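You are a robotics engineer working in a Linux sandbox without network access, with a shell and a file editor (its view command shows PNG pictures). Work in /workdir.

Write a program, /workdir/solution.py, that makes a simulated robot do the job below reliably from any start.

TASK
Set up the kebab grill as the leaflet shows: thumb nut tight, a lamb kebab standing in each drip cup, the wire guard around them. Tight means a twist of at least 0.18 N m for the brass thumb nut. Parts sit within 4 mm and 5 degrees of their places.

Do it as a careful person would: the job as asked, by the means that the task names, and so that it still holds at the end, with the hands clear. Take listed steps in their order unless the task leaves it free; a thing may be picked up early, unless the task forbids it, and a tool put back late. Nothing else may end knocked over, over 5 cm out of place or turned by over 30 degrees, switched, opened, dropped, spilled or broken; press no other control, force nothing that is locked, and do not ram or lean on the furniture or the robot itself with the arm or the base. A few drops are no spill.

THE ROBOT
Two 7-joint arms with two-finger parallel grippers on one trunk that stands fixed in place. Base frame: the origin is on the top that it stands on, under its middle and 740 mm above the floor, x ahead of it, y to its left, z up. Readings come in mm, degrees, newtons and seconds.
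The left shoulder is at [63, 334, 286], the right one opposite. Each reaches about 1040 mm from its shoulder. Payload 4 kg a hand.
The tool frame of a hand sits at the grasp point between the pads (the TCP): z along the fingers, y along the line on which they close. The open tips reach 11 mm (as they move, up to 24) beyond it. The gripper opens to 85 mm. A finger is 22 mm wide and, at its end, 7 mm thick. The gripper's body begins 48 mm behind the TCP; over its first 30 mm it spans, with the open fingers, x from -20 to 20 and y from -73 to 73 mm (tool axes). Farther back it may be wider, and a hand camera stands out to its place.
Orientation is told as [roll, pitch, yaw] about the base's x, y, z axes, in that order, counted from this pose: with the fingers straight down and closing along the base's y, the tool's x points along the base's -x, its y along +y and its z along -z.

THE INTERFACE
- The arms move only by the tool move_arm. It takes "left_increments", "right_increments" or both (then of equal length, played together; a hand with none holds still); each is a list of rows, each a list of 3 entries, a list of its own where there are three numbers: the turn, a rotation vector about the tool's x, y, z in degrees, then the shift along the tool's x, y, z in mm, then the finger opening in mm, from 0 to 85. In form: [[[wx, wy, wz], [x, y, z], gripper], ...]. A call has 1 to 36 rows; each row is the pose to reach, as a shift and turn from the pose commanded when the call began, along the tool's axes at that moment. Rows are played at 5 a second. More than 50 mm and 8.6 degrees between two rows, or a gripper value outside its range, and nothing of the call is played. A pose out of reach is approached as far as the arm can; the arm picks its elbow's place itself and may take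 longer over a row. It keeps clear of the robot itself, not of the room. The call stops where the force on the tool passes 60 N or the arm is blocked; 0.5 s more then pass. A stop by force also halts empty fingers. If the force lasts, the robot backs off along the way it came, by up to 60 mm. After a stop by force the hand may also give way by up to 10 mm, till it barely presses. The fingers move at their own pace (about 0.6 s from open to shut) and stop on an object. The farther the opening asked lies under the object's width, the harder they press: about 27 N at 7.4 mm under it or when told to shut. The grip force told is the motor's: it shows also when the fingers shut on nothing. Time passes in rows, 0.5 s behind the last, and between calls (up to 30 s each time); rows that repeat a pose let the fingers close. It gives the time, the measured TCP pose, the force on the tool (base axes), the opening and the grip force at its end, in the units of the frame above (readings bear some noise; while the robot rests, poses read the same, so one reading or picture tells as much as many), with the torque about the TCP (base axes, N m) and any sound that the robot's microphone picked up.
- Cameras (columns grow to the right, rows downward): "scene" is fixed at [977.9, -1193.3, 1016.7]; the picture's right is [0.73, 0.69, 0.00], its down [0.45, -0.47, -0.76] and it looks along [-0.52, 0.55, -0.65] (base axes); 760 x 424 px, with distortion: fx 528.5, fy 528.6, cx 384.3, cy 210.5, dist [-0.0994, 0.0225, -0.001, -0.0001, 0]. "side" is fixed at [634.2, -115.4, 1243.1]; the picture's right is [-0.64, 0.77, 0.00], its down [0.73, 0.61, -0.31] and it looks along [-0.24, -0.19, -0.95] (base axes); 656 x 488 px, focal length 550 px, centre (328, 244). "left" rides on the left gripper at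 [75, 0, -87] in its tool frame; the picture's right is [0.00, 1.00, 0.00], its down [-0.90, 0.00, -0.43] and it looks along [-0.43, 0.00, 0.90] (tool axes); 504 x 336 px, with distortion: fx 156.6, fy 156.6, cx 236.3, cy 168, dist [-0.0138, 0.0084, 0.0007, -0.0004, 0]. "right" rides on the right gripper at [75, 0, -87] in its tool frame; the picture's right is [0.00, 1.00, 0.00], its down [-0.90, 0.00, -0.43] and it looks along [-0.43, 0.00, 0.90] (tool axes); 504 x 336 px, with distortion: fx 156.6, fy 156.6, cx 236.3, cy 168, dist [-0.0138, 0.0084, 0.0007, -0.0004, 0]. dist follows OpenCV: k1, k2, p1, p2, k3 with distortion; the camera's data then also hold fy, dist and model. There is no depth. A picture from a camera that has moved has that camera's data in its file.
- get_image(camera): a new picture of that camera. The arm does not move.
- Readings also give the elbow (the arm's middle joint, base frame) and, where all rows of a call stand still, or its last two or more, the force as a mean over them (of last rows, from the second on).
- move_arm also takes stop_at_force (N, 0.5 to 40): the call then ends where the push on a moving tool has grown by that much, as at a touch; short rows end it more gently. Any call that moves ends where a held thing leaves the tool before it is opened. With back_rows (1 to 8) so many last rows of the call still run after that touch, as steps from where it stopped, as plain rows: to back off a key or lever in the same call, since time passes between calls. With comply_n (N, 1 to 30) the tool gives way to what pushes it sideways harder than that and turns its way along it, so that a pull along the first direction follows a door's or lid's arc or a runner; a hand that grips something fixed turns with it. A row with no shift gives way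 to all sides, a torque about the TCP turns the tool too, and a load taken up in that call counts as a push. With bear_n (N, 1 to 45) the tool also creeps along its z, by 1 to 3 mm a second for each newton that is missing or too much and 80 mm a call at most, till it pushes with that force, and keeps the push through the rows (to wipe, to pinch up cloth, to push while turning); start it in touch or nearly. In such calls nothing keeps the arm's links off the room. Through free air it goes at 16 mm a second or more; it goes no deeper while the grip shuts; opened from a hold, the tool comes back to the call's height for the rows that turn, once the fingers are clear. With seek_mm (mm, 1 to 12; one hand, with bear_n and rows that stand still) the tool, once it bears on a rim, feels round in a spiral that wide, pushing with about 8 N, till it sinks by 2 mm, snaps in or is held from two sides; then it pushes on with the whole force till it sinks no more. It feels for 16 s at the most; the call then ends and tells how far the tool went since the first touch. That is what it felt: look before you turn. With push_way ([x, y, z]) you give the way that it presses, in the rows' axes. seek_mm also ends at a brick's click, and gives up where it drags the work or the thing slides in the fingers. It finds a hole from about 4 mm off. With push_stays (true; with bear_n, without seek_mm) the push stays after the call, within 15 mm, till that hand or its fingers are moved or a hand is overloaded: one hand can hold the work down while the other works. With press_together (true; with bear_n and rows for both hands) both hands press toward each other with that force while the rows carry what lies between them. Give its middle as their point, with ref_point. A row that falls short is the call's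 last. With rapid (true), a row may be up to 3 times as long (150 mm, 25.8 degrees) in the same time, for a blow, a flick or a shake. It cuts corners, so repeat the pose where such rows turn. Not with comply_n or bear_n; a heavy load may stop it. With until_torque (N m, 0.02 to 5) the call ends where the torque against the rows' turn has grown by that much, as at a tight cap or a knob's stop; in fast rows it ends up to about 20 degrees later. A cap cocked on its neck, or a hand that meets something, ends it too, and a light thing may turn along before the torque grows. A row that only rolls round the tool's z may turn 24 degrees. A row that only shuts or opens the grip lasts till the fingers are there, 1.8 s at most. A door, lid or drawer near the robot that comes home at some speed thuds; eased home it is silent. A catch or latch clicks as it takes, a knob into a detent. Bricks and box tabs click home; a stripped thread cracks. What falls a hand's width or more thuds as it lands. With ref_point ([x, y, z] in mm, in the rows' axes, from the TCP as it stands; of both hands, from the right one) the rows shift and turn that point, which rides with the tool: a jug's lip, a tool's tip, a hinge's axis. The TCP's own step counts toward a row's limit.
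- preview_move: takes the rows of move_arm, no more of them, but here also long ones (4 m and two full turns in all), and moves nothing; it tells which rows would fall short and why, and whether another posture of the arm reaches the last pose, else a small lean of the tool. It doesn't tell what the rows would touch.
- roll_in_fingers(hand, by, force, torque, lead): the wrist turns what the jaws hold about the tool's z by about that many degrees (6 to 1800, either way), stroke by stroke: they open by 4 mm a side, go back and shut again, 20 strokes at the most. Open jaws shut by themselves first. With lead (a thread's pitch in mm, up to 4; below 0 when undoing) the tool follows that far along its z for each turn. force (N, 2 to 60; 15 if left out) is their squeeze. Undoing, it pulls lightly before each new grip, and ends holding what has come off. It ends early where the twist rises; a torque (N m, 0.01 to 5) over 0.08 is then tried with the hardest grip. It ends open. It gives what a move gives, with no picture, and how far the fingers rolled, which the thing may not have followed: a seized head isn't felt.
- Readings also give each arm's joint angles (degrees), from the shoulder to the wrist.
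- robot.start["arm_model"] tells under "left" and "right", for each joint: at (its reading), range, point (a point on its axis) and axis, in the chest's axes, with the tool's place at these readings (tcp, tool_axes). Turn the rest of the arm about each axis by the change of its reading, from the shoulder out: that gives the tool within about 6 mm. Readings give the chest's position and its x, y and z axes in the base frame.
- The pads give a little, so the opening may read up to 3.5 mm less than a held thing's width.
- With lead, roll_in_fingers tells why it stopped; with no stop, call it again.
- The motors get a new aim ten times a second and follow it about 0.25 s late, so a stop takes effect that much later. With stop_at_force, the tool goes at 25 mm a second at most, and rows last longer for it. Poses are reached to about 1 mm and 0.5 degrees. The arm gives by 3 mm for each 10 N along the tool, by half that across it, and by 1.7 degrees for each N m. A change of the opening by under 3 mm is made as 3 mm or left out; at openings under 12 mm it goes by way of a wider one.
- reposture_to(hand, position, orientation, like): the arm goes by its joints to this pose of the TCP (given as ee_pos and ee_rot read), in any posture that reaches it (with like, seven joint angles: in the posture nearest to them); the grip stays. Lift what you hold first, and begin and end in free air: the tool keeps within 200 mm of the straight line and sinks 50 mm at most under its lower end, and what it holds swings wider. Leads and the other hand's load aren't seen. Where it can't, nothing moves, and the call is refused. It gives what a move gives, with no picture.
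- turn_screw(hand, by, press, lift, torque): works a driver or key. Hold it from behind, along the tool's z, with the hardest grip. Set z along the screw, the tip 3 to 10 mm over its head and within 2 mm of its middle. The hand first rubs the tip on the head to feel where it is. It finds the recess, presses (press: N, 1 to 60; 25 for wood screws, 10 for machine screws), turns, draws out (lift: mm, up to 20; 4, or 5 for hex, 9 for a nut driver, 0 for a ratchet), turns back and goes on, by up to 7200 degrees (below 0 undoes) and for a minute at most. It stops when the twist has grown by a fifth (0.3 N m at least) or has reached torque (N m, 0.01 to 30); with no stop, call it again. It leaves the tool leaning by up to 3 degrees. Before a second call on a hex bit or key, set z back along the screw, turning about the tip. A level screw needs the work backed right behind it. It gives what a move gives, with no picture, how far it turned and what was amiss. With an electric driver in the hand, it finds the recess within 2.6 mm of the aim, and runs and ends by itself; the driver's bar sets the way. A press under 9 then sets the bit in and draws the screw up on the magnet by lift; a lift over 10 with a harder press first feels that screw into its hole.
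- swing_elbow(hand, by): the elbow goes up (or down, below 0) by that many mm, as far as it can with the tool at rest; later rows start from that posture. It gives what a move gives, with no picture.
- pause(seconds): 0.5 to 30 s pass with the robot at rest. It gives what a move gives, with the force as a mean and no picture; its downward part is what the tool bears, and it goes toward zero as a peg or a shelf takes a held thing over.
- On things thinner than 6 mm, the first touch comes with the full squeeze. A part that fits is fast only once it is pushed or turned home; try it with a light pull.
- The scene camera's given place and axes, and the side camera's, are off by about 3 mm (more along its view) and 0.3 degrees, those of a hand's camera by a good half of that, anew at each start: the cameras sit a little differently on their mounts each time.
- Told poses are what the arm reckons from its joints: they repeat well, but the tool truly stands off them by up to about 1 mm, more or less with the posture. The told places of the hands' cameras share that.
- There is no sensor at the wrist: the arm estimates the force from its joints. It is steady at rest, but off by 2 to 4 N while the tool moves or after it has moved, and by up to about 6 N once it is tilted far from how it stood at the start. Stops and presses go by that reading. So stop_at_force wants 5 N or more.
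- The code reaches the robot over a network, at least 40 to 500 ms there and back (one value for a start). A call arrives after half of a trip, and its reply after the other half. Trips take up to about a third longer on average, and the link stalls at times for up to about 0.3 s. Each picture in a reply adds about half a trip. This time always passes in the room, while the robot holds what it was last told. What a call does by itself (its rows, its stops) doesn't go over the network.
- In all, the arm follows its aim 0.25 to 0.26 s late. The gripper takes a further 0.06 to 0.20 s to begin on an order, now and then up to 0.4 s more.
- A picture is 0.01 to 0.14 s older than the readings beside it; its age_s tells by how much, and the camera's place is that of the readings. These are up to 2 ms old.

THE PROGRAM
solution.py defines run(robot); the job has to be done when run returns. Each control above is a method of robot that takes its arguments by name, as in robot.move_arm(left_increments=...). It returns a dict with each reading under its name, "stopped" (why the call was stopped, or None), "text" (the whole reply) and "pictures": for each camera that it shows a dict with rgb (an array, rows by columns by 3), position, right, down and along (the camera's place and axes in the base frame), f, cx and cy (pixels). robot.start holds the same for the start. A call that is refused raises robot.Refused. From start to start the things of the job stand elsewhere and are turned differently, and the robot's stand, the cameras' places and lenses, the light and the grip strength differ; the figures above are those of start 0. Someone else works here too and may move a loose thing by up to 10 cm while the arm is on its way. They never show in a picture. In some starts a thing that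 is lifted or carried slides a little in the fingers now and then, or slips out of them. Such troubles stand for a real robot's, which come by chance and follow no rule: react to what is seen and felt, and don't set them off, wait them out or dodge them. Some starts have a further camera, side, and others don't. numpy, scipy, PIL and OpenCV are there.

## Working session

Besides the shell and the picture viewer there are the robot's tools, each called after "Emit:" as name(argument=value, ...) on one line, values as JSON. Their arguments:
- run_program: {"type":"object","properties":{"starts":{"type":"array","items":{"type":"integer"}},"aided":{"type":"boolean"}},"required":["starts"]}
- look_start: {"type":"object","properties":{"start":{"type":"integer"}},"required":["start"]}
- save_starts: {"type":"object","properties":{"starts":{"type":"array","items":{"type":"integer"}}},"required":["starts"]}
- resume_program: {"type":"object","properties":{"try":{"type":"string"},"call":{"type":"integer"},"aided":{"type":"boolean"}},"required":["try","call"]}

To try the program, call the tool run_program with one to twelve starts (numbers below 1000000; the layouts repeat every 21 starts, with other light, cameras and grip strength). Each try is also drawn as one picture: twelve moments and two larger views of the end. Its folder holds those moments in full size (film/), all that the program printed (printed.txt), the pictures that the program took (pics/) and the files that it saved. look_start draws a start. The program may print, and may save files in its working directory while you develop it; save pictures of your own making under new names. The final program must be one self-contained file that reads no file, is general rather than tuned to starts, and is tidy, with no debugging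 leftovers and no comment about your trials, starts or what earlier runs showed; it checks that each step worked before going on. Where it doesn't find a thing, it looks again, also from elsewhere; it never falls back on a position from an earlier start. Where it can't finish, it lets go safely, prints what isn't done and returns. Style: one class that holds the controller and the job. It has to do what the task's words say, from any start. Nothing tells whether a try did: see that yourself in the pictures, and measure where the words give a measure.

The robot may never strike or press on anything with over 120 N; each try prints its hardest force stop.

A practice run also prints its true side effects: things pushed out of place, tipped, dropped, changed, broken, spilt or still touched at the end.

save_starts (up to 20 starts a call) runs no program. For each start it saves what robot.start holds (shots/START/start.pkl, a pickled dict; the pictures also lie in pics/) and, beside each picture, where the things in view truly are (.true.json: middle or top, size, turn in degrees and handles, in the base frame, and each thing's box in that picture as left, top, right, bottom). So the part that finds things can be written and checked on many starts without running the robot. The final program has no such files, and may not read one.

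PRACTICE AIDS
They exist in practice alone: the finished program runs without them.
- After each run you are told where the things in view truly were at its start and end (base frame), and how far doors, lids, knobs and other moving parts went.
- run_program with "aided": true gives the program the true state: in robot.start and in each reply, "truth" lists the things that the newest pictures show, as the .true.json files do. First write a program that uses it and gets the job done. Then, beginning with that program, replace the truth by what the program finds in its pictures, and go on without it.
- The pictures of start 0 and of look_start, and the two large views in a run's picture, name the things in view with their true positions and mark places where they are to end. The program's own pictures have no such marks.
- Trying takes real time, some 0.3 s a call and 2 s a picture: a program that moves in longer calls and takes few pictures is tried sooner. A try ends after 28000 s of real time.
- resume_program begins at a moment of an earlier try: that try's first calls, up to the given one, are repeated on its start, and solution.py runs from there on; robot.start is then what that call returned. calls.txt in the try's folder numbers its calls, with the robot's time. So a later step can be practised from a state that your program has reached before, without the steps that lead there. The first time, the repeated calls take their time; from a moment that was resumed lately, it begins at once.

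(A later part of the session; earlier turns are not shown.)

```bash
cd /workdir; cat dev/src/3_vision.py dev/src/4_find.py dev/src/6_scene.py
```

```text
    # ---------------------------------------------------------------- pictures

    def view_of(self, picture, camera):
        """A picture with its lens and its place. That of a hand's camera is reckoned from the tool's pose, so that both agree."""
        axes = np.array([picture['right'], picture['down'], picture['along']], float).T
        left, _, right = np.linalg.svd(axes)
        view = Item(camera=camera, rgb=np.asarray(picture['rgb'], np.float32),
                    told=self.frame(picture['position'], left @ right),
                    focal=np.array([picture['f'], picture.get('fy', picture['f'])]),
                    centre=np.array([picture['cx'], picture['cy']]) - .5,
                    dist=np.array(picture.get('dist', [0.] * 5), float))
        if camera in HANDS:
            view.tool, view.gap = self.pose(camera), self.now[camera + '_opening']
            view.told[:3, 3] = self.apply(view.tool, CAMERA[None])[0]
        view.pose = view.told @ self.mount.get(camera, np.eye(4))
        return view

    @staticmethod
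    def lens(view, local):
        """Pixels of points given in the camera's frame; those out of its field land far outside."""
        depth = np.maximum(local[..., 2], 1e-3)
        x, y = np.clip(local[..., 0] / depth, -2.5, 2.5), np.clip(local[..., 1] / depth, -2.5, 2.5)
        k1, k2, p1, p2, k3 = view.dist
        square = x * x + y * y
        scale = 1 + square * (k1 + square * (k2 + square * k3))
        bent = np.stack([x * scale + 2 * p1 * x * y + p2 * (square + 2 * x * x),
                         y * scale + 2 * p2 * x * y + p1 * (square + 2 * y * y)], -1)
        field = 1.3 * np.sum((np.array(view.rgb.shape[1::-1]) / 2 / view.focal) ** 2)
        return np.where((square < field)[..., None], bent * view.focal + view.centre, -99.)

    @classmethod
    def project(cls, view, points):
        return cls.lens(view, (points - view.pose[:3, 3]) @ view.pose[:3, :3])

    @staticmethod
    def on_level(view, pixels, height):
        """Where the rays of the pixels meet a level plane."""
        matrix = np.diag([*view.focal, 1.])
        matrix[:2, 2] = view.centre
        plain = cv2.undistortPoints(np.asarray(pixels, float).reshape(-1, 1, 2), matrix, view.dist)[:, 0]
        rays = np.c_[plain, np.ones(len(plain))] @ view.pose[:3, :3].T
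        return view.pose[:3, 3] + rays * (height - view.pose[2, 3]) / np.minimum(rays[:, 2:], -1e-3)

    @staticmethod
    def sample(image, pixels):
        """The image between its pixels; 0 outside."""
        spots = pixels.reshape(-1, 2).astype(np.float32)
        grid = np.zeros((-(-len(spots) // 512), 512, 2), np.float32)
        grid.reshape(-1, 2)[:len(spots)] = spots
        values = cv2.remap(image, grid, None, cv2.INTER_LINEAR)
        return values.reshape((-1,) + image.shape[2:])[:len(spots)].reshape(pixels.shape[:-1] + image.shape[2:])

    @staticmethod
    def blur(image, sigma):
        return cv2.GaussianBlur(image, (0, 0), sigma)

    @staticmethod
    def climb(score, start, spread, rounds=14, count=120):
        """Maximise a function of many trial vectors at once by narrowing random trials."""
        chance = np.random.default_rng(0)
        middle, spread = np.array(start, float), np.diag(np.square(np.array(spread, float)))
        best, top = middle, -np.inf
        for _ in range(rounds):
            trials = chance.multivariate_normal(middle, spread, count, method='eigh')
            trials[0], trials[1] = middle, best
            values = score(trials)
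            elite = trials[np.argsort(values)[-count // 8:]]
            best, top = elite[-1], values.max()
            spread = .3 * spread + .7 * (elite - middle).T @ (elite - middle) / len(elite)
            middle = elite.mean(axis=0)
        return best, top

    def snap(self, camera):
        self.now = {**self.now, **self.robot.get_image(camera=camera)}
        return self.view_of(self.now['pictures'][camera], camera)

    def in_sight(self, view):
        """1 for the pixels that the fingers don't cover, else 0."""
        if not hasattr(view, 'sight'):
            view.sight = np.ones(view.rgb.shape[:2], np.float32)
            if view.camera in HANDS:
                for box in self.finger_boxes(np.clip(view.gap, 0, 85)):
                    pixels = self.project(view, self.apply(view.tool, self.box_points(box, 4.)))
                    pixels = pixels[pixels[:, 0] > -99].round().astype(np.int32)
                    cv2.fillConvexPoly(view.sight, cv2.convexHull(pixels), 0.)
            view.sight = cv2.erode(view.sight, np.ones((3, 3)), borderValue=0)
        return view.sight

    def viewpoints(self, target, distance, hands, heading, slant, side):
        """Hands and poses from which their cameras look down on `target`, the best first."""
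        headings, tilts, rays = (grid.ravel() for grid in np.meshgrid(
            np.arange(0., 360., 15.), [-25., -10., 5., 20., 35.], [0., 12., 22.]))
        axes = self.facing(headings, tilts)
        ray = (axes @ np.c_[-np.sin(np.radians(rays)), 0 * rays, np.cos(np.radians(rays))][..., None])[..., 0]
        poses = self.frame(target - distance * ray - axes @ CAMERA, axes)
        cost = .3 * abs(np.degrees(np.arccos(np.clip(-ray[:, 2], -1, 1))) - slant) + .1 * abs(rays - 12) + .03 * abs(tilts)
        if heading is not None:
            cost += .15 * abs(self.wrap(headings - heading, 180.))
        if side is not None:
            cost += .15 * abs(self.wrap(self.bearing(-ray) - side))
        spots = []
        for hand in hands:
            score = self.rate(hand, self.shifted(poses, -15 * UP), [0.], self.body_points(hand), self.posts(hand))
            roll = abs(self.posture(hand, poses).roll - self.posture(hand, self.aim[hand]).roll)
            merit = score - cost - .015 * roll + 3 * (hand == self.busy)
            spots += [Item(merit=merit[index], hand=hand, pose=poses[index]) for index in np.flatnonzero(score > 0)]
        return sorted(spots, key=lambda spot: -spot.merit)

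    def look(self, target, distance, hands=HANDS, heading=None, slant=0., side=None):
        """A list with a picture of `target` from a hand's camera; empty if no hand gets there.
        The camera keeps near the line of `heading`, and looks down at `slant` from `side`."""
        for spot in self.viewpoints(target, distance, hands, heading, slant, side)[:20:4]:
            if self.travel(spot.hand, spot.pose):
                return [self.snap(spot.hand)]
        return []
    # ---------------------------------------------------------------- finding the grill

    @classmethod
    def hue(cls, view, name):
        """How much each pixel looks like the named stuff."""
        if not hasattr(view, name):
            red, green, blue = np.moveaxis(cls.blur(view.rgb, .6), -1, 0)
            if name == 'orange':
                value = np.clip((red - blue) / (red + 12) - .45, 0, .3) / .3 * (green > .25 * red) * (green < .68 * red)
            elif name == 'brass':
                value = np.minimum((red + green) / 2 - blue, 2 * (green - blue)) / (green + 40)
            elif name == 'seat':
                shine = green - .3 * red - .4 * blue
                value = np.tanh((shine - cls.blur(shine, 2.5)) / (.3 * cls.blur(green, 4.) + 5))
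            elif name == 'meat':
                value = np.clip((red - green) / (red + 12) - .35, 0, .2) / .2 * (green < 1.15 * blue + 4)
            elif name == 'pale':
                value = np.tanh(2 * np.log((red + green + 20) / (np.median(red + green) + 20)) - 8 * np.maximum(blue / (red + 5) - .85, 0))
            elif name == 'black':
                value = np.clip((1.15 * np.median(red) - red) / (.5 * np.median(red)), 0, 1)
            elif name == 'green':
                value = np.clip((green - red) / (green + 12) * 4 + .3, 0, 1) * (green > blue)
            elif name == 'steel':
                value = np.log(blue + 12)
            elif name == 'warmth':
                value = (red - blue) / (red + blue + 20)
            else:
                value = np.log(red + green + blue + 30)
            setattr(view, name, value.astype(np.float32))
        return getattr(view, name)

    def spot_grill(self, views, middle=(450., 0.), reach=(450., 1100.)):
        """The likeliest place of the base, an orange rim round a dark plate, and how well it shows."""
        grid = self.grid(np.subtract(middle[:2], reach), np.add(middle[:2], reach), 10.).reshape(-1, 1, 3)
        around = self.flat(np.arange(0., 360., 15.))
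        total = np.zeros(len(grid))
        for view in views:
            orange = self.blur(self.hue(view, 'orange'), 1.)
            rim, plate, outside = (self.sample(orange, self.project(view, grid + radius * around + z * UP)).mean(axis=1)
                                   for radius, z in ((102., 36.), (42., PLATE_Z), (150., 20.)))
            total += np.maximum(rim - plate - outside, 0)
        return grid[total.argmax(), 0], total.max()

    def seat_score(self, view, seats):
        """How well a brass ring shows at each of the given seats."""
        rings = seats[..., None, :] + SEAT_RADIUS * self.flat(np.arange(0., 360., 12.)) + SEAT_Z * UP
        return self.sample(self.hue(view, 'seat') * self.in_sight(view), self.project(view, rings)).mean(axis=-1)

    def fit_seats(self, views, spread, start=None):
        """The middle of the ring of seats, the bearing of one of them and how well they show."""
        free, start = [seat for seat in range(SEATS) if seat not in self.cups], self.grill if start is None else start
        base = np.linalg.inv(self.frame(self.grill, self.spin(self.front)))

        def score(trials):
            grills, fronts = start + trials * [1, 1, 0], self.front + trials[:, 2]
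            total = -.01 * ((trials / spread) ** 2).sum(axis=1)
            for view in views:
                if free:
                    total += self.seat_score(view, self.seats(grills, fronts)[:, free]).sum(axis=1) / len(views)
                for cup in self.cups.values():
                    total += self.match(view, 'cup', self.frame(grills, self.spin(fronts)) @ base @ cup.pose, .7) / len(views)
            return total

        best, top = self.climb(score, np.zeros(3), spread, 12, 80 if spread[0] < 5 else 400)
        return start + best * [1, 1, 0], self.front + self.wrap(best[2], 360 / SEATS), top

    def track(self, views):
        """Follow the base and what is on it, for it is light and easily moved. Returns how far it went."""
        views = [view for view in self.witnesses(views, self.grill + PLATE_Z * UP, 3) if self.sights(view, self.grill) > .2] or views[:1]
        grill, front, shows = self.fit_seats(views, [2., 2., 1.])
        if shows < 1.8:
            near = self.fit_seats(views, [12., 12., 8.])
            far = self.fit_seats(views, [12., 12., 15.], self.spot_grill(views, self.grill, 140.)[0])
            wide = far if far[2] > max(near[2] + .5, shows + .8, 1.6) else near
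            caps = [part.pose for part in self.parts if part.kind == 'cap' and part.placed]
            if wide[2] > shows + .3 and all(self.shows(views, 'cap', self.shifted(cap, wide[0] - self.grill))
                                            > self.shows(views, 'cap', cap) + .15 for cap in caps):
                grill, front, shows = wide
        if shows < 1.:
            return 0.
        change = self.frame(grill, self.spin(front)) @ np.linalg.inv(self.frame(self.grill, self.spin(self.front)))
        for part in self.parts:
            part.pose = change @ part.pose if part.placed else part.pose
        went = np.linalg.norm(grill - self.grill) + abs(front - self.front)
        self.grill, self.front = grill, front
        return went

    def seen_seats(self, view, seats):
        """Each seat where the picture has it, and how well it shows."""
        fits = [self.climb(lambda trials: self.seat_score(view, np.c_[trials, 0 * trials[:, 0]]), seat[:2], [1., 1.], 7, 48)
                for seat in seats]
        return np.array([[*best, 0.] for best, _ in fits]), np.array([top for _, top in fits])

    def calibrate(self, hand, views):
        """Find how the hand's camera sits on its mount from pictures of the seats, the wrist turned between them."""
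        marks = []
        for view in views:
            seats, shows = self.seen_seats(view, self.seats(*self.fit_seats([view], [2., 2., 1.5])[:2]))
            good = shows > .7 * np.median(shows)
            marks.append((view, good, self.project(view, seats[good] + SEAT_Z * UP)))

        def misfit(guess):
            mount = self.frame(guess[:3], self.turn(guess[3:6]))
            seats = self.seats(self.grill + [*guess[6:8], 0.], self.front + guess[8]) + SEAT_Z * UP
            errors = [self.lens(view, self.apply(np.linalg.inv(view.told @ mount), seats[good])) - pixels
                      for view, good, pixels in marks]
            return np.concatenate([np.vstack(errors).ravel() / .3, guess[:3] / 1.5, guess[3:6] / .15])

        result = optimize.least_squares(misfit, np.zeros(9), loss='soft_l1')
        best = result.x
        self.mount[hand] = self.frame(best[:3], self.turn(best[3:6]))
        self.grill, self.front = self.grill + [*best[6:8], 0.], self.front + best[8]

    # ---------------------------------------------------------------- knowing the scene

    def find_grill(self, views):
        """Spot the base from afar, then find its seats from above."""
        for _ in range(3):
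            self.grill = self.spot_grill(views)[0]
            self.area = self.area or (self.grill[0] - 150, self.grill[1] - 560, self.grill[1] + 560)
            above = self.look(self.grill + PLATE_Z * UP, 340., heading=0.)
            if above:
                self.grill, self.front, shows = self.fit_seats(above, [15., 15., 15.], self.spot_grill(above, self.grill, 160.)[0])
                if shows > 1.4:
                    return
            for hand in HANDS:
                self.rest(hand)
            views = [self.snap(camera) for camera in self.robot.start['pictures']]
            self.area = None
        raise RuntimeError('the base of the grill was not found')

    def check_camera(self, hand):
        """Calibrate a hand's camera over the seats; once more if the base is moved meanwhile."""
        for _ in range(3):
            offset, views = (self.grill - self.shoulder[hand]) * [1, 1, 0], []
            radius, azimuth = np.linalg.norm(offset), self.bearing(offset)
            spot = self.shoulder[hand] * [1, 1, 0] + np.clip(radius, 270, 580) * self.flat(azimuth) + 255 * UP
            for spin in (-120, -40, 40, 120) if radius < 760 else ():
                if self.travel(hand, self.frame(spot, self.facing(azimuth + spin))):
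                    views.append(self.snap(hand))
                    if self.track(views[-1:]) > 12:
                        break
            else:
                return self.calibrate(hand, views) if len(views) > 2 else None

    def survey(self):
        """Look over the top on both sides of the grill and note all loose parts."""
        views = []
        for index, y in enumerate((-490., -330., -170., 170., 330., 490.)[::1 if self.busy == 'right' else -1]):
            for x in (-70., 110.)[::(-1) ** index]:
                views += self.look(self.grill + [x, y, 0.], 350., heading=0.)
        grid = self.grid(self.grill + [-260, -660, 0], self.grill + [270, 660, 0])
        self.board = self.find_board(views, grid)
        tall = self.view_rack(self.find_kebabs(views, grid)) + self.find_guard(views, grid)
        self.note(tall + self.find_small(views, grid, [part.pose[:3, 3] for part in tall]) + self.find_tube(views, grid))
        self.track(self.look(self.grill + PLATE_Z * UP, 340., heading=0.))
        self.unknown = []
        self.hunt(views, grid)

    def look_round(self, point):
        """Pictures from four spots round a point, for tall things hide each other."""
        spots = point * [1, 1, 0] + np.array([[-45, -75, 0], [45, -75, 0], [45, 75, 0], [-45, 75, 0]])
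        return [view for spot in spots for view in self.look(spot, 350., heading=0.)]

    def view_rack(self, kebabs):
        """All the kebabs that stand in the rack with the given ones."""
        if not kebabs:
            return []
        feet = np.array([part.pose[:3, 3] for part in sorted(kebabs, key=lambda part: -part.score)])
        feet = feet[np.linalg.norm(feet - feet[0], axis=1) < 200]
        middle = (feet.min(axis=0) + feet.max(axis=0)) / 2
        views = self.look_round(middle)
        return self.in_rack(self.find_kebabs(views, self.grid(middle - 170, middle + 170)) if views else kebabs)

    def in_rack(self, kebabs):
        """Those of the kebabs that stand in a hole. If many of them don't, it is the rack that is elsewhere."""
        def holes(part):
            return np.linalg.norm(self.apply(self.rack, HOLES) - part.pose[:3, 3] * [1, 1, 0], axis=1).min() < 18

        if len(kebabs) > 1 and (self.rack is None or sum(not holes(part) for part in kebabs) > 1):
            self.rack = self.fit_rack(kebabs)
        return [part for part in kebabs if self.rack is None or holes(part)]

    def note(self, found):
        """Add parts to the scene, the clearest first, unless enough of their kind or another one is there."""
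        for part in sorted(found, key=lambda part: -part.score):
            if self.missing(part.kind) and self.apart(part, self.parts):
                self.parts.append(part)
                x, y, _ = self.middle(part)
                self.area = (min(self.area[0], x), min(self.area[1], y), max(self.area[2], y))

    def search(self, point):
        """Look round a point: follow the base, strike out what is gone and hunt for what is missing."""
        views, grid = self.look_round(point), self.grid(point - 280, point + 280)
        self.track(views)
        for part in sorted(self.parts, key=lambda part: part.kind != 'kebab'):
            seen = [view for view in self.witnesses(views, self.middle(part)) if self.sights(view, self.middle(part)) > .3]
            if len(seen) > 1 and not self.still_there(part, seen):
                self.forget(part)
        if self.missing('kebab') and views:
            self.note(self.in_rack(self.find_kebabs(views, grid)))
        for kind, find in (('tube', self.find_tube), ('guard', self.find_guard)):
            self.note(find(views, grid) if self.missing(kind) else [])
        self.hunt(views, grid)

    def still_there(self, part, views):
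        """Whether pictures from afar show a part where it is taken to be; if not, a close one decides."""
        kind = part.kind
        covered = kind == 'cup' and any(other.kind == 'kebab' and other.placed and other.seat == part.seat for other in self.parts)
        if part.placed and (covered or kind not in ('cup', 'kebab')) or self.appears(part, views):
            return True
        if part.placed:
            return self.seated(part)
        close = self.look(self.top(part), 260., slant=20. * (kind == 'kebab'))
        return not close or self.appears(part, close)

    def appears(self, part, views):
        if part.kind == 'kebab' and self.stands('kebab', part.pose):
            return self.fit_handle(views, self.shifted(self.frame(part.pose[:3, 3]), 180 * (part.pose[:3, 2] - UP)))[1] > .5
        pose = self.fit(views, part.kind, part.pose, 2 * np.eye(6)[:2], .7, 6, 48)[0]
        return max(self.shows([view], part.kind, pose) for view in views) > (.5 if part.placed else .33)

    def hunt(self, views, grid):
        """Find the small parts and the kebabs that are missing, whichever way they lie."""
        for kinds in (('kebab',), ('cup', 'cap', 'ring'), ('nut',)):
            spots = self.suspects(kinds[0], views, grid) if views and any(map(self.missing, kinds)) else []
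            guesses = [self.guess(kinds, self.witnesses(views, spot, 3 + (kinds == ('kebab',))), spot, 3) for spot in spots
                       if self.witnesses(views, spot) and abs(spot[0] - self.grill[0]) < 320
                       and self.distance(spot[None, None], self.fixed_posts()) > -10]
            guesses = [part for part in guesses if part.score > .2 and self.apart(part, self.parts)]
            found, centre = [], grid.mean(axis=(0, 1))
            for rough in sorted(guesses, key=lambda part: np.linalg.norm(self.middle(part) - centre) / 1500 - part.score)[:4]:
                if any(map(self.missing, kinds)) and self.apart(rough, found):
                    found.append(self.inspect(kinds, rough))
                    self.note([part for part in found[-1:] if part.score > .5])
            self.note([part for part in found if part.score > .33])

    def guess(self, kinds, views, point, keep):
        views = [self.unhidden(view) for view in views] if kinds == ('kebab',) else views
        fits = [self.part(kind, *self.fit_anyhow(views, kind, point, keep)) for kind in kinds if self.missing(kind)]
        return max(fits, key=lambda part: part.score)

    def inspect(self, kinds, rough):
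        """A roughly known part as it shows from three sides."""
        point = self.middle(rough)
        distance, slant = (260., 25. + 15 * (rough.pose[2, 2] > .7)) if rough.kind == 'kebab' else (190., 25.)
        self.parts.append(rough)
        try:
            views = [view for side in (0., 120., 240.) for view in self.look(point, distance, slant=slant, side=side)]
        finally:
            self.forget(rough)
        part = self.guess(kinds, views, point, 5) if len(views) > 1 else rough
        part.fallen = True
        return part

    def apart(self, part, others):
        return all(np.linalg.norm(self.middle(part) - self.middle(other)) > 22 for other in others)

    @staticmethod
    def middle(part):
        return part.pose[:3, 3] + SHAPES[part.kind][-1][2] / 2 * part.pose[:3, 2]

    def top(self, part):
        return self.middle(part) + max(part.pose[2, 2] * SHAPES[part.kind][-1][2] / 2, 10.) * UP

    def wanted(self, kind):
        """How many parts of a kind are still to be placed."""
        return (SEATS if kind in ('cup', 'kebab') else 1) - sum(part.placed and part.kind == kind for part in self.parts)

    def loose(self, kind):
        return sorted((part for part in self.parts if part.kind == kind and not part.placed), key=lambda part: -part.score)

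    def beside(self, point):
        """The loose parts close to a point, the nearest first."""
        parts = sorted((part for part in self.parts if not part.placed), key=lambda part: np.linalg.norm(self.middle(part) - point))
        return [part for part in parts if np.linalg.norm(self.middle(part) - point) < 70]

    def missing(self, kind):
        return self.wanted(kind) > len(self.loose(kind))

    def forget(self, part):
        self.parts = [other for other in self.parts if other is not part]
        self.cups = {seat: cup for seat, cup in self.cups.items() if cup is not part}

    def examine(self, part, views):
        """Fit a part anew in close pictures; they have to show it."""
        kind = part.kind
        if kind != 'tube' and not self.stands(kind, part.pose):
            part.pose = self.fit(views, kind, part.pose, np.diag([1.5, 1.5, 0., 0., 0., 1.5])[[0, 1, 5]], .5)[0]
            shows = self.shows(views, kind, part.pose) > .22
        elif kind == 'kebab':
            part.pose, score = self.fit_handle(views, part.pose)
            shows = score > .45
        else:
            if kind == 'guard':
                part.pose = self.fit_guard(views, part.pose, 3.)[0]
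            else:
                part.pose = self.refit(views, kind, part.pose, 3., 2. if kind == 'tube' else 12.)[0]
            if part.pose[2, 2] > .9:
                self.level(part, views)
            shows = all(self.shows([view], kind, part.pose) > (.3 if view.pose[:3, 2] @ part.pose[:3, 2] < -.85 else .15) for view in views)
        if not shows:
            raise RuntimeError(f'the {kind} is not where it was seen')

    def shows(self, views, kind, pose):
        return sum(self.measure(kind, pose)(view, kind, pose[None], .7)[0] for view in views) / len(views)

    def level(self, part, views):
        """Take a part to stand flat, unless the pictures clearly have it leaning on something."""
        pose = self.nudged(part.pose, MARKS[part.kind].rims[0][1], np.r_[0., 0., 0., self.swing(part.pose[:3, 2], UP)])
        radius = SHAPES[part.kind][0][0]
        floors = {float(self.floor(pose[:3, 3], grow)) for grow in (-radius - 2, radius + 8 * (part.kind == 'cap') + 2)}
        flats = [self.fit(views, part.kind, self.shifted(pose, (floor - pose[2, 3]) * UP), np.eye(6)[:2] * 2, 0., 8, 48)[0]
                 for floor in floors]
        flat = max(flats, key=lambda flat: self.shows(views, part.kind, flat))
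        doubt = .3 if part.kind in ('tube', 'guard') else .12 if len(floors) == 1 and not part.fallen else .06
        doubt += .04 * max(self.sunk(part.pose[None], self.part_points(part.kind), -3.)[0] - 1.5, 0.)
        if self.shows(views, part.kind, flat) > self.shows(views, part.kind, part.pose) - doubt:
            part.pose = flat
```

```bash
cd /workdir; cat tmp/ed.py tmp/r.py tmp/exp.py tmp/mk.py tmp/t12.py tmp/b2.py; ls runs | tail -30; grep -E '!!|-- |RELAY|ODD|END|guard' runs/040_start47/log.txt | grep -v 'no way' | cut -c1-260 | tail -30
```

```text
def sub(f,a,b):
    f='/workdir/dev/src/'+f if '/' not in f else f
    s=open(f).read(); assert s.count(a)==1,(f,a,s.count(a)); open(f,'w').write(s.replace(a,b))
def put(f,name,text):
    """replace method `name` (with decorators) by text"""
    import re
    f='/workdir/dev/src/'+f; s=open(f).read()
    m=re.search(r'(    @\w+\n)?    def '+name+r'\(.*?(?=\n\n    (?:def |@|# -)|\n\n\ndef |\n*\Z)',s,re.S); assert m,name
    rest=s[m.end():]
    s=s[:m.start()]+text.strip('\n')+rest if text.strip() else s[:m.start()]+rest.lstrip('\n')
    open(f,'w').write(s if s.endswith('\n') else s+'\n')
import sys,pickle,glob,json,time,copy
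sys.path.insert(0,'/workdir/dev')
from grill import *
import grill
np.set_printoptions(precision=1,suppress=True,linewidth=220)
KIND={'ceramic ring':'ring','glass tube':'tube','tube cap':'cap','drip cup':'cup','lamb kebab':'kebab'}
def rundir(r): return glob.glob(f'/workdir/runs/{r}*')[0] if not r.startswith('/') else r
def path(r,n): return glob.glob(f'{rundir(r)}/{n:03d}_*.pkl')[0]
def load(f):
    """state and view as at that picture"""
    d=pickle.load(open(f,'rb')); A=KebabGrill.__new__(KebabGrill); A.__dict__.update(d['state']); A.now=d
    if isinstance(A.board,Item): A.board=A.frame(A.board.middle,A.spin(A.board.yaw))
    A.__dict__.setdefault("rack",None); A.__dict__.setdefault("unknown",[]); A.__dict__.setdefault("misses",[]); A.__dict__.setdefault("doubt",None); A.__dict__.setdefault("tried",[])
    for p in A.parts: vars(p).setdefault('fallen',False); vars(p).setdefault('seat',None)
    c,p=list(d['pictures'].items())[0]; v=A.view_of(p,c); v.truth=d.get('truth'); v.file=f
    return A,v
def L(r,n): return load(path(r,n))
def crop(A,v,c,half=32,sc=4):
    u=A.project(v,np.array(c,float))
    im=cv2.getRectSubPix(np.ascontiguousarray(v.rgb),(2*half+1,2*half+1),tuple(map(float,u)))
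    return cv2.resize(im,None,fx=sc,fy=sc,interpolation=cv2.INTER_CUBIC).clip(0,255).astype(np.uint8)
def draw(A,v,kind,pose,half=32,sc=4,marks=True):
    c=pose[:3,3]+pose[:3,2]*SHAPES[kind][-1][2]/2; im=crop(A,v,c,half,sc); u=A.project(v,c); m=MARKS[kind]
    for r,z in [(r,z) for r,z,w in m.rims]*marks:
        px=(A.project(v,A.apply(pose,r*A.flat(np.arange(0,360,20.))+z*UP))-u+half+.5)*sc-.5
        for p in px: cv2.circle(im,tuple(np.round(p).astype(int).tolist()),1,(0,255,0),-1)
    return im
def sheet(ims,cols,out='/workdir/tmp/a.png',labels=None):
    h=max(i.shape[0] for i in ims); w=max(i.shape[1] for i in ims); W=np.zeros((h*-(-len(ims)//cols),w*cols,3),np.uint8)
    for k,i in enumerate(ims):
        y,x=k//cols*h,k%cols*w; W[y:y+i.shape[0],x:x+i.shape[1]]=i
        if labels: cv2.putText(W,str(labels[k]),(x+3,y+14),0,.45,(255,255,0),1)
    cv2.imwrite(out,W[...,::-1])
def tilt(P): return np.degrees(np.arccos(np.clip(P[2,2],-1,1)))
"""python tmp/exp.py body.py : a solution.py that runs body(A) from the start"""
import sys,subprocess
subprocess.run(['python','/workdir/dev/build.py'])
s=open('/workdir/solution.py').read()+'\n'+open(sys.argv[1]).read()+'''
def run(robot):
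    body(KebabGrill(robot))
'''
open('/workdir/solution.py','w').write(s)
"""python tmp/mk.py RUN PICTURE body.py : a solution.py that restores the state of that picture and runs body(A)"""
import sys,glob,pickle,base64,subprocess
sys.path.insert(0,'/workdir/tmp')
subprocess.run(['python','/workdir/dev/build.py'])
f=glob.glob(f'/workdir/runs/{sys.argv[1]}/{int(sys.argv[2]):03d}_*.pkl')[0]
st=pickle.load(open(f,'rb'))['state']
s=open('/workdir/solution.py').read()+'\n'+open(sys.argv[3]).read()+f'''
def run(robot):
    import pickle,base64
    A=KebabGrill(robot); aim=A.aim
    A.__dict__.update(pickle.loads(base64.b64decode({base64.b64encode(pickle.dumps(st))!r})))
    A.aim=aim
    body(A)
'''
open('/workdir/solution.py','w').write(s)
from r import *
A,v=L('040_start55',171)
A2,v=L('040_start55',172); A=A2
g=A.loose('guard')[0]; print(g.pose[:3,3],A.bearing(g.pose[:3,0]),A.grill,A.front,A.rack[:3,3],A.area)
goals=A.goals('guard')
for grip in A.onward_grips(g):
    for h in HANDS:
        print(h,grip.local[:3,3],round(A.best_pick(h,g,grip)[0],1),round(A.best_put(h,g,grip,goals[0])[0],1))
fp=A.free_poses(g); print(len(fp)); print(fp[:,:3,3][:40])
st=A.stopovers(g,goals); print([(s.spot,s.cost) for s in st])
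def body(A):
    """the whole job, with parts let go on the way as practice"""
    rng=np.random.default_rng(int(A.now['left_ee_pos'][0]*10)%1000+SEED)
    left={k:int(p)+int(rng.random()<p%1) for k,p in DROPS.items()}; K=type(A); play=K.play; state={'n':None}
    print('PLAN',left)
    lift=K.lift
    def lift2(s,hand,part,grip):
        state['n']=None
        if left.get(part.kind,0)>0 and not part.fallen and rng.random()<left[part.kind]/s.wanted(part.kind)*2.5:
            left[part.kind]-=1; state['n']=int(rng.integers(*ROWS.get(part.kind,(2,11))))
        return lift(s,hand,part,grip)
    def play2(s,hand,poses,**o):
        if state['n'] is None or not s.load[hand]: return play(s,hand,poses,**o)
        n=state['n']
        if len(poses)<n: state['n']-=len(poses); return play(s,hand,poses,**o)
        state['n']=None; play(s,hand,poses[:n],**o)
        part=s.load[hand]; print('DROP',part.kind,(s.pose(hand)@part.hold)[:3,3].round(),'t',round(s.now['time']))
        s.fingers(hand,part.grip.width+5); s.fingers(hand,part.grip.shut); s.now['stopped']='let go'
        return True
    K.lift=lift2; K.play=play2
    A.run()
SEED=0
DROPS={'nut':.6,'kebab':1,'guard':.6}
ROWS={'guard':(2,8),'kebab':(2,10),'nut':(2,12)}
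036_start6
036_start7
036_start8
036_start9
037_start9
038_start9
039_start21
039_start26
039_start31
039_start32
039_start34
039_start35
039_start36
039_start37
039_start38
039_start39
039_start40
039_start9
040_start24
040_start29
040_start43
040_start44
040_start46
040_start47
040_start48
040_start49
040_start51
040_start54
040_start55
040_start60
[1957|158] seated 203 cup[369.  -45.2  48. ]/0 [-0.5 -0.4  0. ] [1.] !! NOT SEATED
[1957|158] -- gone cup[369.  -45.2  48. ]/0 [ -6.   5. -18.  -1.]
[1978|162] seated 207 cup[315.2  76.4  48. ]/0 [-1.  -0.1 -0. ] [2.] !! NOT SEATED
[1978|162] -- gone cup[315.2  76.4  48. ]/0 [ 7. 32. 12.  1.]
[1990|163] seated 209 cup[374.2  61.5  48. ]/0 [1. 0. 0.] [9.] !! NOT SEATED
[1990|163] -- gone cup[374.2  61.5  48. ]/0 [14. 18.  2.  6.]
[2059|187] -- search [330.7   9.9  84.2] 218 fallen ['cup[367.7  69.   65. ]/63'] missing ['cup', 'kebab', 'guard']
[2085|190] lean 4.7 score 1.6 !! WEAK
[2093|192] lean 2.8 score 1.6 !! WEAK
[2093|192] seated 226 kebab[312.2 -56.5  58. ]/1 [0. 0. 0.] [-26.] !! NOT SEATED
[2093|192] -- gone kebab[312.2 -56.5  58. ]/1 [-3. -7. 10. 14.]
[2099|193] seated 228 cup[269.5  42.8  48. ]/0 [ 0.7  1.4 -0. ] [-6.] !! NOT SEATED
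[2099|193] -- gone cup[269.5  42.8  48. ]/0 [-1. -3.  3.]
[2110|194] seated 230 cup[312.2 -56.5  48. ]/0 [ 0.6 -0.5  0. ] [11.] !! NOT SEATED
[2110|195] -- gone cup[312.2 -56.5  48. ]/0 [  3.   5.   9. -16.]
[2119|196] seated 232 cup[400.6   6.1  48. ]/0 [ 3.7 -1.3  0. ] [2.] !! NOT SEATED
[2119|196] -- gone cup[400.6   6.1  48. ]/0 [  4. -14.  -1. -16.]
[2122|196] -- gone cup[367.7  69.   65. ]/63 [-6. -7. -6. -5.]
[2174|215] !! follow raised RuntimeError('the right hand was stopped on its way (stopped in row 10 (right hand): the force on the tool passed its limit at 81 N (the readings are from after the stop); the commanded pose is now the measured one)')
[2264|240] !! follow raised RuntimeError('the left hand was stopped on its way (stopped in row 4 (left hand): the force on the tool passed its limit at 60 N (the readings are from after the stop); the commanded pose is now the measured one)')
[2278|241] -- gone kebab[417.6 116.7  10. ]/0 [6. 3. 0. 0.]
[2355|254] !! follow raised RuntimeError('the left hand was stopped on its way (stopped in row 6 (left hand): the force on the tool passed its limit at 80 N (the readings are from after the stop); the commanded pose is now the measured one)')
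[2393|256] lower height 20.0 op 14.1 F [-1.5, -1.6, 1.0] stop stopped in row 3 (left hand !! HIGH
[2400|256] lower height 20.8 op 14.1 F [-0.9, -2.1, 1.7] stop stopped in row 3 (left hand !! HIGH
[2406|256] lower height 21.0 op 14.1 F [-0.6, -1.3, 0.9] stop stopped in row 3 (left hand !! HIGH
[2408|256] !! bring raised RuntimeError('the cup does not go into its place')
[2426|257] -- set_down 262 cup[306.8 160.1  35.8]/0
[2426|257] -- unload 262 cup[306.8 160.1  35.8]/0
[2570|284] -- search [306.9 160.2  52.8] 279 fallen ['kebab[560.8 130.5  12.7]/90', 'kebab[303.4 -31.2  63.9]/57', 'cup[308.1 161.1  37. ]/1'] missing ['cup', 'kebab', 'guard']
[2600|291] END ring:0 tube:0 cap:0 nut:0 cup:7 kebab:7 guard:1
```

```bash
cd /workdir/runs; for d in 03[5-9]_* 040_*; do echo "== $d"; awk '/== choose guard/{p=1} p' $d/log.txt | grep -v 'no way' | cut -c1-170 | head -12 | grep -E 'choose|hold|take|lower|seated|!!' ; done 2>/dev/null | head -330 | cut -c1-150
```

```text
== 035_start13
== 035_start19
== 035_start5
[1728|119] == choose guard[253.3 489.8   0.3]/1 seat None left score 7.9 lean 1>0 
[1747|119] take ok op 4.8 F [-0.4, 0.8, -2.0] stop 
[1753|119] hold 175 foot moved [ 2.1  4.8 -1.3] turned [-2.  1. -0.] 37
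[1753|120] track 175 [237.6 -11.2   0. ] -19.7 went 34.2 !! MOVED
[1753|120] !! bring raised RuntimeError('the grill was moved')
[1778|121] track 176 [245.4   0.1   0. ] -0.7 went 32.8 !! MOVED
[1778|122] == choose guard[250.9 491.1   0.6]/0 seat None left score 7.9 lean 0>0 
== 036_start0
== 036_start1
[1386|86] == choose guard[287.9 187.8   1.4]/1 seat None right score 5.7 lean 1>0 
[1419|87] hold 136 foot moved [2.4 2.5 1. ] turned [-0.4  0.3  0. ] 48
[1419|87] take ok op 3.2 F [-1.8, 1.1, -3.6] stop 
[1429|88] hold 137 foot moved [ 1.4 -0.9 -0.2] turned [ 0.2  0.4 -0. ] 47
[1449|88] lower height -0.8 op 3.2 F [-1.8, 1.7, -1.3] stop stopped in row 15 (right han 
[1455|89] seated 138 guard[ 299.1 -298.3   40. ]/0 [2.3 2.2 0. ] [49.] 
== 036_start12
[1170|64] == choose guard[ 276.3 1034.1    1.4]/0 seat None left score 7.6 lean 0>0 
[1191|66] hold 127 foot moved [-3.2  0.3 -0.1] turned [ 0.5 -0.5  0. ] 48
[1191|66] take ok op 4.8 F [-0.6, -0.8, -6.7] stop 
[1195|67] hold 128 foot moved [ 1.5  3.2 -0.6] turned [-1.1  0.7 -0. ] 45
[1214|67] lower height 0.4 op 4.8 F [-0.3, -1.5, -4.0] stop stopped in row 15 (left han 
[1218|67] seated 129 guard[249.3 600.1  40. ]/0 [ 2.4 -0.4  0. ] [49.] 
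== 036_start16
== 036_start18
== 036_start2
[1291|87] == choose guard[260.6 173.3   1.5]/0 seat None right score 6.5 lean 0>0 
[1317|88] hold 142 foot moved [-2.2 -0.8  1.3] turned [ 1.1 -0.6  0. ] 53
[1317|88] take ok op 3.2 F [0.9, 2.8, -1.5] stop 
[1323|89] hold 143 foot moved [ 0.6 -1.3 -1.8] turned [-0.   0.3  0. ] 51
[1341|89] lower height 2.3 op 3.2 F [1.4, 1.6, 0.5] stop stopped in row 13 (right hand) 
[1346|90] seated 144 guard[ 244.4 -290.1   40. ]/0 [0.7 2.  0. ] [49.] 
== 036_start3
== 036_start4
[1199|58] == choose guard[337.5 150.2   0.6]/1 seat None right score 8.5 lean 1>0 
[1214|59] hold 125 foot moved [ 2.6 -4.8 -2.2] turned [1.  0.7 0. ] 53
[1214|59] take ok op 3.1 F [3.0, -0.3, -4.5] stop 
[1222|60] hold 126 foot moved [-2.1 -1.  -1.4] turned [ 0.6 -0.4 -0. ] 51
[1240|60] lower height 6.4 op 3.7 F [1.3, 0.0, -1.8] stop stopped in row 11 (right hand 
[1245|60] seated 127 guard[ 344.3 -289.6   40. ]/0 [0.  1.5 0. ] [51.] 
== 036_start6
[1427|122] == choose guard[279.7 156.1   0.1]/1 seat None right score 8.5 lean 1>0 
[1445|123] hold 148 foot moved [ 1.5 -2.7  1.6] turned [ 1.7 -0.4 -0. ] 57
[1445|123] take ok op 3.6 F [1.4, 0.2, -5.1] stop 
[1453|125] hold 149 foot moved [ 0.2 -1.6 -0.4] turned [0.6 0.1 0. ] 54
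[1471|125] lower height 3.5 op 3.6 F [2.0, -0.8, -1.3] stop stopped in row 13 (right han 
[1476|125] seated 150 guard[ 243.6 -300.9   40. ]/0 [-0.1  0.6  0. ] [50.] 
== 036_start7
[1159|55] == choose guard[308.6 201.8   1. ]/1 seat None right score 8.4 lean 1>0 
[1184|57] hold 120 foot moved [ 2.5 -5.  -2.3] turned [ 1.5  0.4 -0. ] 51
[1184|57] take ok op 3.1 F [3.2, 1.7, -3.7] stop 
[1194|58] hold 121 foot moved [-0.3 -0.1 -0.2] turned [0.2 0.1 0. ] 49
[1210|58] lower height 5.2 op 3.5 F [4.6, 1.3, -0.8] stop stopped in row 11 (right hand 
[1215|59] seated 122 guard[ 294.3 -299.1   40. ]/0 [ 0.  -0.2  0. ] [51.] 
== 036_start8
== 036_start9
== 037_start9
== 038_start9
== 039_start21
[1384|87] == choose guard[278.5 190.8   0.6]/0 seat None left score 8.0 lean 0>0 
[1403|88] hold 125 foot moved [3.2 1.1 2.9] turned [-1.4 -1.1 -0. ] 48  
[1403|88] take ok op 4.6 F [-1.0, 2.3, -0.7] stop 
[1410|88] hold 126 foot moved [-1.9 -0.8 -3.1] turned [ 0.7 -0.5  0. ] 44  
[1433|89] lower height 1.4 op 4.6 F [-0.1, 2.7, 1.3] stop stopped in row 15 (left hand) 
[1438|89] seated 127 guard[ 245.5 -252.1   40. ]/0 [ 0.9 -1.2  0. ] [49.] 
== 039_start26
[1403|86] == choose guard[253.2 490.5   0.3]/0 seat None left score 7.8 lean 0>0 
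[1424|87] hold 131 foot moved [-0.2  4.1 -1.2] turned [-1.5  0.3  0. ] 46  
[1424|87] take ok op 5.3 F [-2.5, -2.2, -2.4] stop 
[1430|88] hold 132 foot moved [ 3.1 -2.9  0.5] turned [ 1.   0.9 -0. ] 40  
[1450|88] lower height 2.0 op 4.8 F [-1.7, -1.0, -2.4] stop stopped in row 14 (left han 
[1455|88] seated 133 guard[246.   1.  40.]/0 [1.2 0.6 0. ] [46.] 
== 039_start31
[1234|88] == choose guard[338.1 179.1   0.4]/1 seat None right score 6.4 lean 1>0 
[1262|90] hold 131 foot moved [-1.4 -1.1  0.9] turned [ 1.4 -0.5  0. ] 52  
[1262|90] take ok op 3.2 F [-1.0, -0.4, -1.8] stop 
[1271|91] hold 132 foot moved [ 0.6 -3.2 -1.7] turned [0.2 0.6 0. ] 52  
[1289|91] lower height 4.0 op 3.2 F [-2.2, 0.8, -1.1] stop stopped in row 11 (right han 
[1294|91] seated 133 guard[ 347.5 -297.9   40. ]/0 [2.1 0.8 0. ] [50.] 
== 039_start32
[1209|77] == choose guard[227.8 704.1   1.1]/0 seat None left score 6.5 lean 0>0 
[1228|78] hold 127 foot moved [-0.7  4.  -1.9] turned [-1.3  0.2  0. ] 53  
[1228|78] take ok op 4.8 F [0.1, 0.4, -3.3] stop 
[1237|78] hold 128 foot moved [-0.5 -2.   1.9] turned [ 0.1 -0.4  0. ] 42  
[1254|78] lower height 2.7 op 4.8 F [0.1, -0.8, -3.0] stop stopped in row 12 (left hand 
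[1259|79] seated 129 guard[247.2 199.5  40. ]/0 [ 1.1 -0.3  0. ] [51.] 
== 039_start34
== 039_start35
[1468|151] == choose guard[281.4 215.5   1.1]/0 seat None right score 7.0 lean 0>0 
[1487|153] hold 163 foot moved [ 1.4 -4.5 -3.1] turned [ 1.1  0.7 -0. ] 53  
[1487|153] take ok op 5.1 F [1.8, 1.4, -4.5] stop 
[1491|153] hold 164 foot moved [ 0.1 -1.1  0.4] turned [ 0.3  0.1 -0. ] 46  
[1508|154] lower height 5.9 op 5.1 F [-1.0, 0.7, -2.5] stop stopped in row 9 (right hand 
[1512|154] seated 165 guard[ 380.3 -243.8   40. ]/0 [0.4 1.2 0. ] [46.] 
== 039_start36
[1093|87] == choose guard[336.2 163.3   1.2]/0 seat None right score 7.0 lean 0>0 
[1119|88] hold 125 foot moved [ 0.  -4.3 -2. ] turned [ 1.3  0.2 -0. ] 52  
[1119|88] take ok op 3.1 F [0.7, -0.5, -3.1] stop 
[1137|92] hold 126 foot moved [-0.3 -0.3 -0.5] turned [0.  0.1 0. ] 50  
[1154|93] lower height 4.6 op 3.1 F [2.3, 1.7, -1.8] stop stopped in row 11 (right hand 
[1158|93] seated 127 guard[ 343.4 -299.2   40. ]/0 [-0.6  0.   0. ] [51.] 
== 039_start37
[1298|83] == choose guard[ 248.9 1098.8    0.2]/0 RELAY guard[240. 980.   0.]/0 left score 11.3 lean 18>18 
[1321|84] hold 123 foot moved [ -3.8 -11.8  -0.3] turned [3.6 0.6 1.2] 56  
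[1321|84] take ok op 5.6 F [0.5, 0.3, -1.4] stop 
[1331|85] == choose guard[232.8 970.8  -0.7]/4 seat None left score 8.0 lean 4>0 
[1345|86] hold 126 foot moved [-0.9 -3.4 -2.7] turned [0.8 0.7 0. ] 51  
[1345|86] take ok op 3.6 F [0.3, 1.0, -3.1] stop 
[1356|88] hold 127 foot moved [ 0.1 -3.7  1.4] turned [ 1.1  0.1 -0. ] 52  
== 039_start38
[1515|167] == choose guard[234.7 119.8   1.6]/1 seat None right score 8.6 lean 1>0 
[1540|168] hold 172 foot moved [ 1.1 -0.5  0.5] turned [-0.3  0.2  0. ] 44  
[1540|168] take ok op 5.3 F [-0.8, 0.9, -1.7] stop 
[1547|169] hold 173 foot moved [-1.5  2.5  0.5] turned [-1.  -0.7  0. ] 37  
[1567|169] lower height 1.4 op 5.3 F [-1.0, 1.3, 0.3] stop stopped in row 14 (right hand 
[1572|169] seated 174 guard[ 311.8 -323.2   40. ]/0 [-0.4  1.4  0. ] [51.] 
== 039_start39
== 039_start40
[1221|88] == choose guard[298.1 169.9   0.7]/0 seat None right score 8.8 lean 0>0 
[1246|89] hold 125 foot moved [ 0.3 -1.5  0.2] turned [ 1.  -0.4 -0. ] 50  
[1246|89] take ok op 3.1 F [-1.4, 1.4, -3.3] stop 
[1256|91] hold 126 foot moved [2.8 2.7 1.8] turned [-1.2  1.1  0. ] 49  
[1273|91] lower height -1.4 op 3.1 F [-1.4, 0.7, -0.9] stop stopped in row 16 (right han 
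[1279|91] seated 127 guard[ 246.8 -249.1   40. ]/0 [2.3 2.5 0. ] [51.] 
== 039_start9
== 040_start24
[1420|87] == choose guard[178.5 594.6   1.2]/0 seat None left score 7.1 lean 0>0 
[1450|88] !! take raised RuntimeError('the guard slipped out')
[1483|89] seated 146 kebab[181.4 217.   58. ]/3 [0. 0. 0.] [51.] 
[1492|90] seated 148 kebab[236.6 202.4  58. ]/4 [0. 0. 0.] [46.] 
== 040_start29
[1629|108] == choose guard[252.  138.1   1.4]/0 seat None right score 7.1 lean 0>0 
[1648|109] hold 153 foot moved [-3.   2.2 -0.7] turned [ 0.2 -0.7 -0. ] 51  
[1648|109] take ok op 3.2 F [-0.6, -0.7, -6.0] stop 
[1654|110] !! follow raised RuntimeError('the right hand was stopped on its way (let go)')
[1677|111] == choose guard[252.8 117.    1.9]/0 seat None right score 7.1 lean 0>0 
== 040_start43
[1327|122] == choose guard[288.2 187.5   1.4]/0 seat None right score 4.3 lean 0>0 
[1350|124] hold 164 foot moved [-3.7 -2.3 -0.2] turned [ 1.7 -1.4  0. ] 48  
[1350|124] take ok op 3.7 F [-1.4, -0.1, -2.9] stop 
[1359|124] hold 165 foot moved [ 4.1 -3.6 -1.3] turned [0.2 2.2 0.1] 52  
[1361|125] hold 166 foot moved [ 0.6  0.1 -0. ] turned [-0.1  0.2  0. ] 52  
[1378|125] lower height 5.1 op 3.7 F [0.8, 1.0, -1.2] stop stopped in row 11 (right hand 
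[1382|125] seated 167 guard[ 294.8 -298.5   40. ]/0 [0.3 1.5 0. ] [50.] 
== 040_start44
[1438|132] == choose guard[262.  171.7   0. ]/1 seat None right score 4.0 lean 1>0 
[1472|134] hold 161 foot moved [-2.8 -2.3 -0.7] turned [ 1.2 -0.1  0. ] 45  
[1472|134] take ok op 4.8 F [-3.3, 0.5, -4.6] stop 
[1479|135] hold 162 foot moved [ 2.  -1.8 -0.6] turned [0.3 0.9 0. ] 49  
[1497|135] lower height 4.6 op 4.8 F [-1.2, 0.9, -1.9] stop stopped in row 11 (right han 
[1503|136] seated 163 guard[ 246.  -292.3   40. ]/0 [2.4 0.4 0. ] [50.] 
== 040_start46
[1284|82] == choose guard[339.4 152.1   1. ]/0 seat None right score 4.8 lean 0>0 
[1303|83] hold 139 foot moved [-0.8 -1.3 -0.4] turned [ 1.1  0.3 -0. ] 53  
[1303|83] take ok op 4.8 F [1.4, -1.4, -5.3] stop 
[1308|83] !! follow raised RuntimeError('the right hand was stopped on its way (let go)')
[1335|85] seated 145 kebab[ 332.1 -358.1   58. ]/3 [0. 0. 0.] [64.] 
== 040_start47
[1667|122] == choose guard[253.8 489.2   1.9]/0 seat None left score 7.0 lean 0>0 
[1694|123] hold 160 foot moved [-1.7 -1.   1.2] turned [-0.8 -0.7 -0. ] 48  
[1694|123] take ok op 5.1 F [-0.5, -3.4, -1.9] stop 
[1700|124] !! follow raised RuntimeError('the left hand was stopped on its way (let go)')
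[1716|126] == choose guard[262.  492.9   1.7]/0 seat None left score 7.0 lean 0>0 
== 040_start48
[1550|125] == choose guard[279.4 157.    0.4]/1 seat None right score 7.5 lean 1>0 
[1567|126] hold 162 foot moved [ 4.1 -2.1 -2.2] turned [0.5 0.  0. ] 49  
[1567|126] take ok op 3.1 F [-0.9, -1.5, -4.7] stop 
[1572|127] !! follow raised RuntimeError('the right hand was stopped on its way (let go)')
[1591|129] seated 168 kebab[ 228.7 -233.3   58. ]/1 [0. 0. 0.] [46.] 
== 040_start49
[1359|92] == choose guard[307.  203.    1.7]/0 seat None right score 7.1 lean 0>0 
[1382|93] hold 147 foot moved [-2.1  0.   0.6] turned [ 0.9 -0.5  0. ] 51  
[1382|93] take ok op 3.2 F [1.0, -0.4, -3.1] stop 
[1389|94] hold 148 foot moved [ 1.6 -5.1 -2.7] turned [0.6 1.1 0. ] 53  
[1392|94] hold 149 foot moved [-0.1  0.1 -0.4] turned [-0.1 -0.   0. ] 53  
[1410|94] lower height 5.1 op 3.2 F [-0.3, -1.2, -2.9] stop stopped in row 11 (right ha 
[1415|95] seated 150 guard[ 297.6 -298.    40. ]/0 [0.6 0.8 0. ] [52.] 
== 040_start51
[1635|178] == choose guard[255.9 128.8   1.8]/0 seat None right score 6.0 lean 0>0 
[1660|179] hold 207 foot moved [1.2 0.1 0.9] turned [ 0.9 -0.5 -0. ] 50  
[1660|179] take ok op 3.3 F [-1.6, -0.4, -4.9] stop 
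[1670|180] hold 208 foot moved [ 0.  -1.6 -2. ] turned [0.1 0.2 0. ] 49  
[1688|180] lower height 2.6 op 3.3 F [-0.7, -1.1, -2.5] stop stopped in row 13 (right ha 
[1693|181] seated 209 guard[ 244.5 -308.6   40. ]/0 [1.2 0.6 0. ] [49.] 
== 040_start54
[1791|198] == choose guard[ 276.2 1033.2    1.6]/0 seat None left score 7.0 lean 0>0 
[1813|199] hold 214 foot moved [-1.3  0.4  1.1] turned [-1.1 -0.5  0. ] 47  
[1813|199] take ok op 3.2 F [-1.5, 1.1, -3.9] stop 
[1818|200] !! follow raised RuntimeError('the left hand was stopped on its way (let go)')
[1836|201] seated 220 kebab[184.1 570.6  58. ]/4 [0. 0. 0.] [74.] 
== 040_start55
[1252|100] == choose guard[371.5 121.1   0.7]/1 seat None right score 3.0 lean 1>0 
[1268|102] hold 151 foot moved [-0.6 -4.5 -2.6] turned [ 1.1  0.6 -0. ] 46  
[1268|102] take ok op 4.8 F [-0.9, -0.7, -2.0] stop 
[1273|102] !! follow raised RuntimeError('the right hand was stopped on its way (let go)')
[1295|104] track 156 [ 344.9 -298.8    0. ] 1.6 went 6.9 !! MOVED
[1302|104] seated 157 kebab[ 283.  -270.8   58. ]/3 [0. 0. 0.] [51.] 
== 040_start60
```

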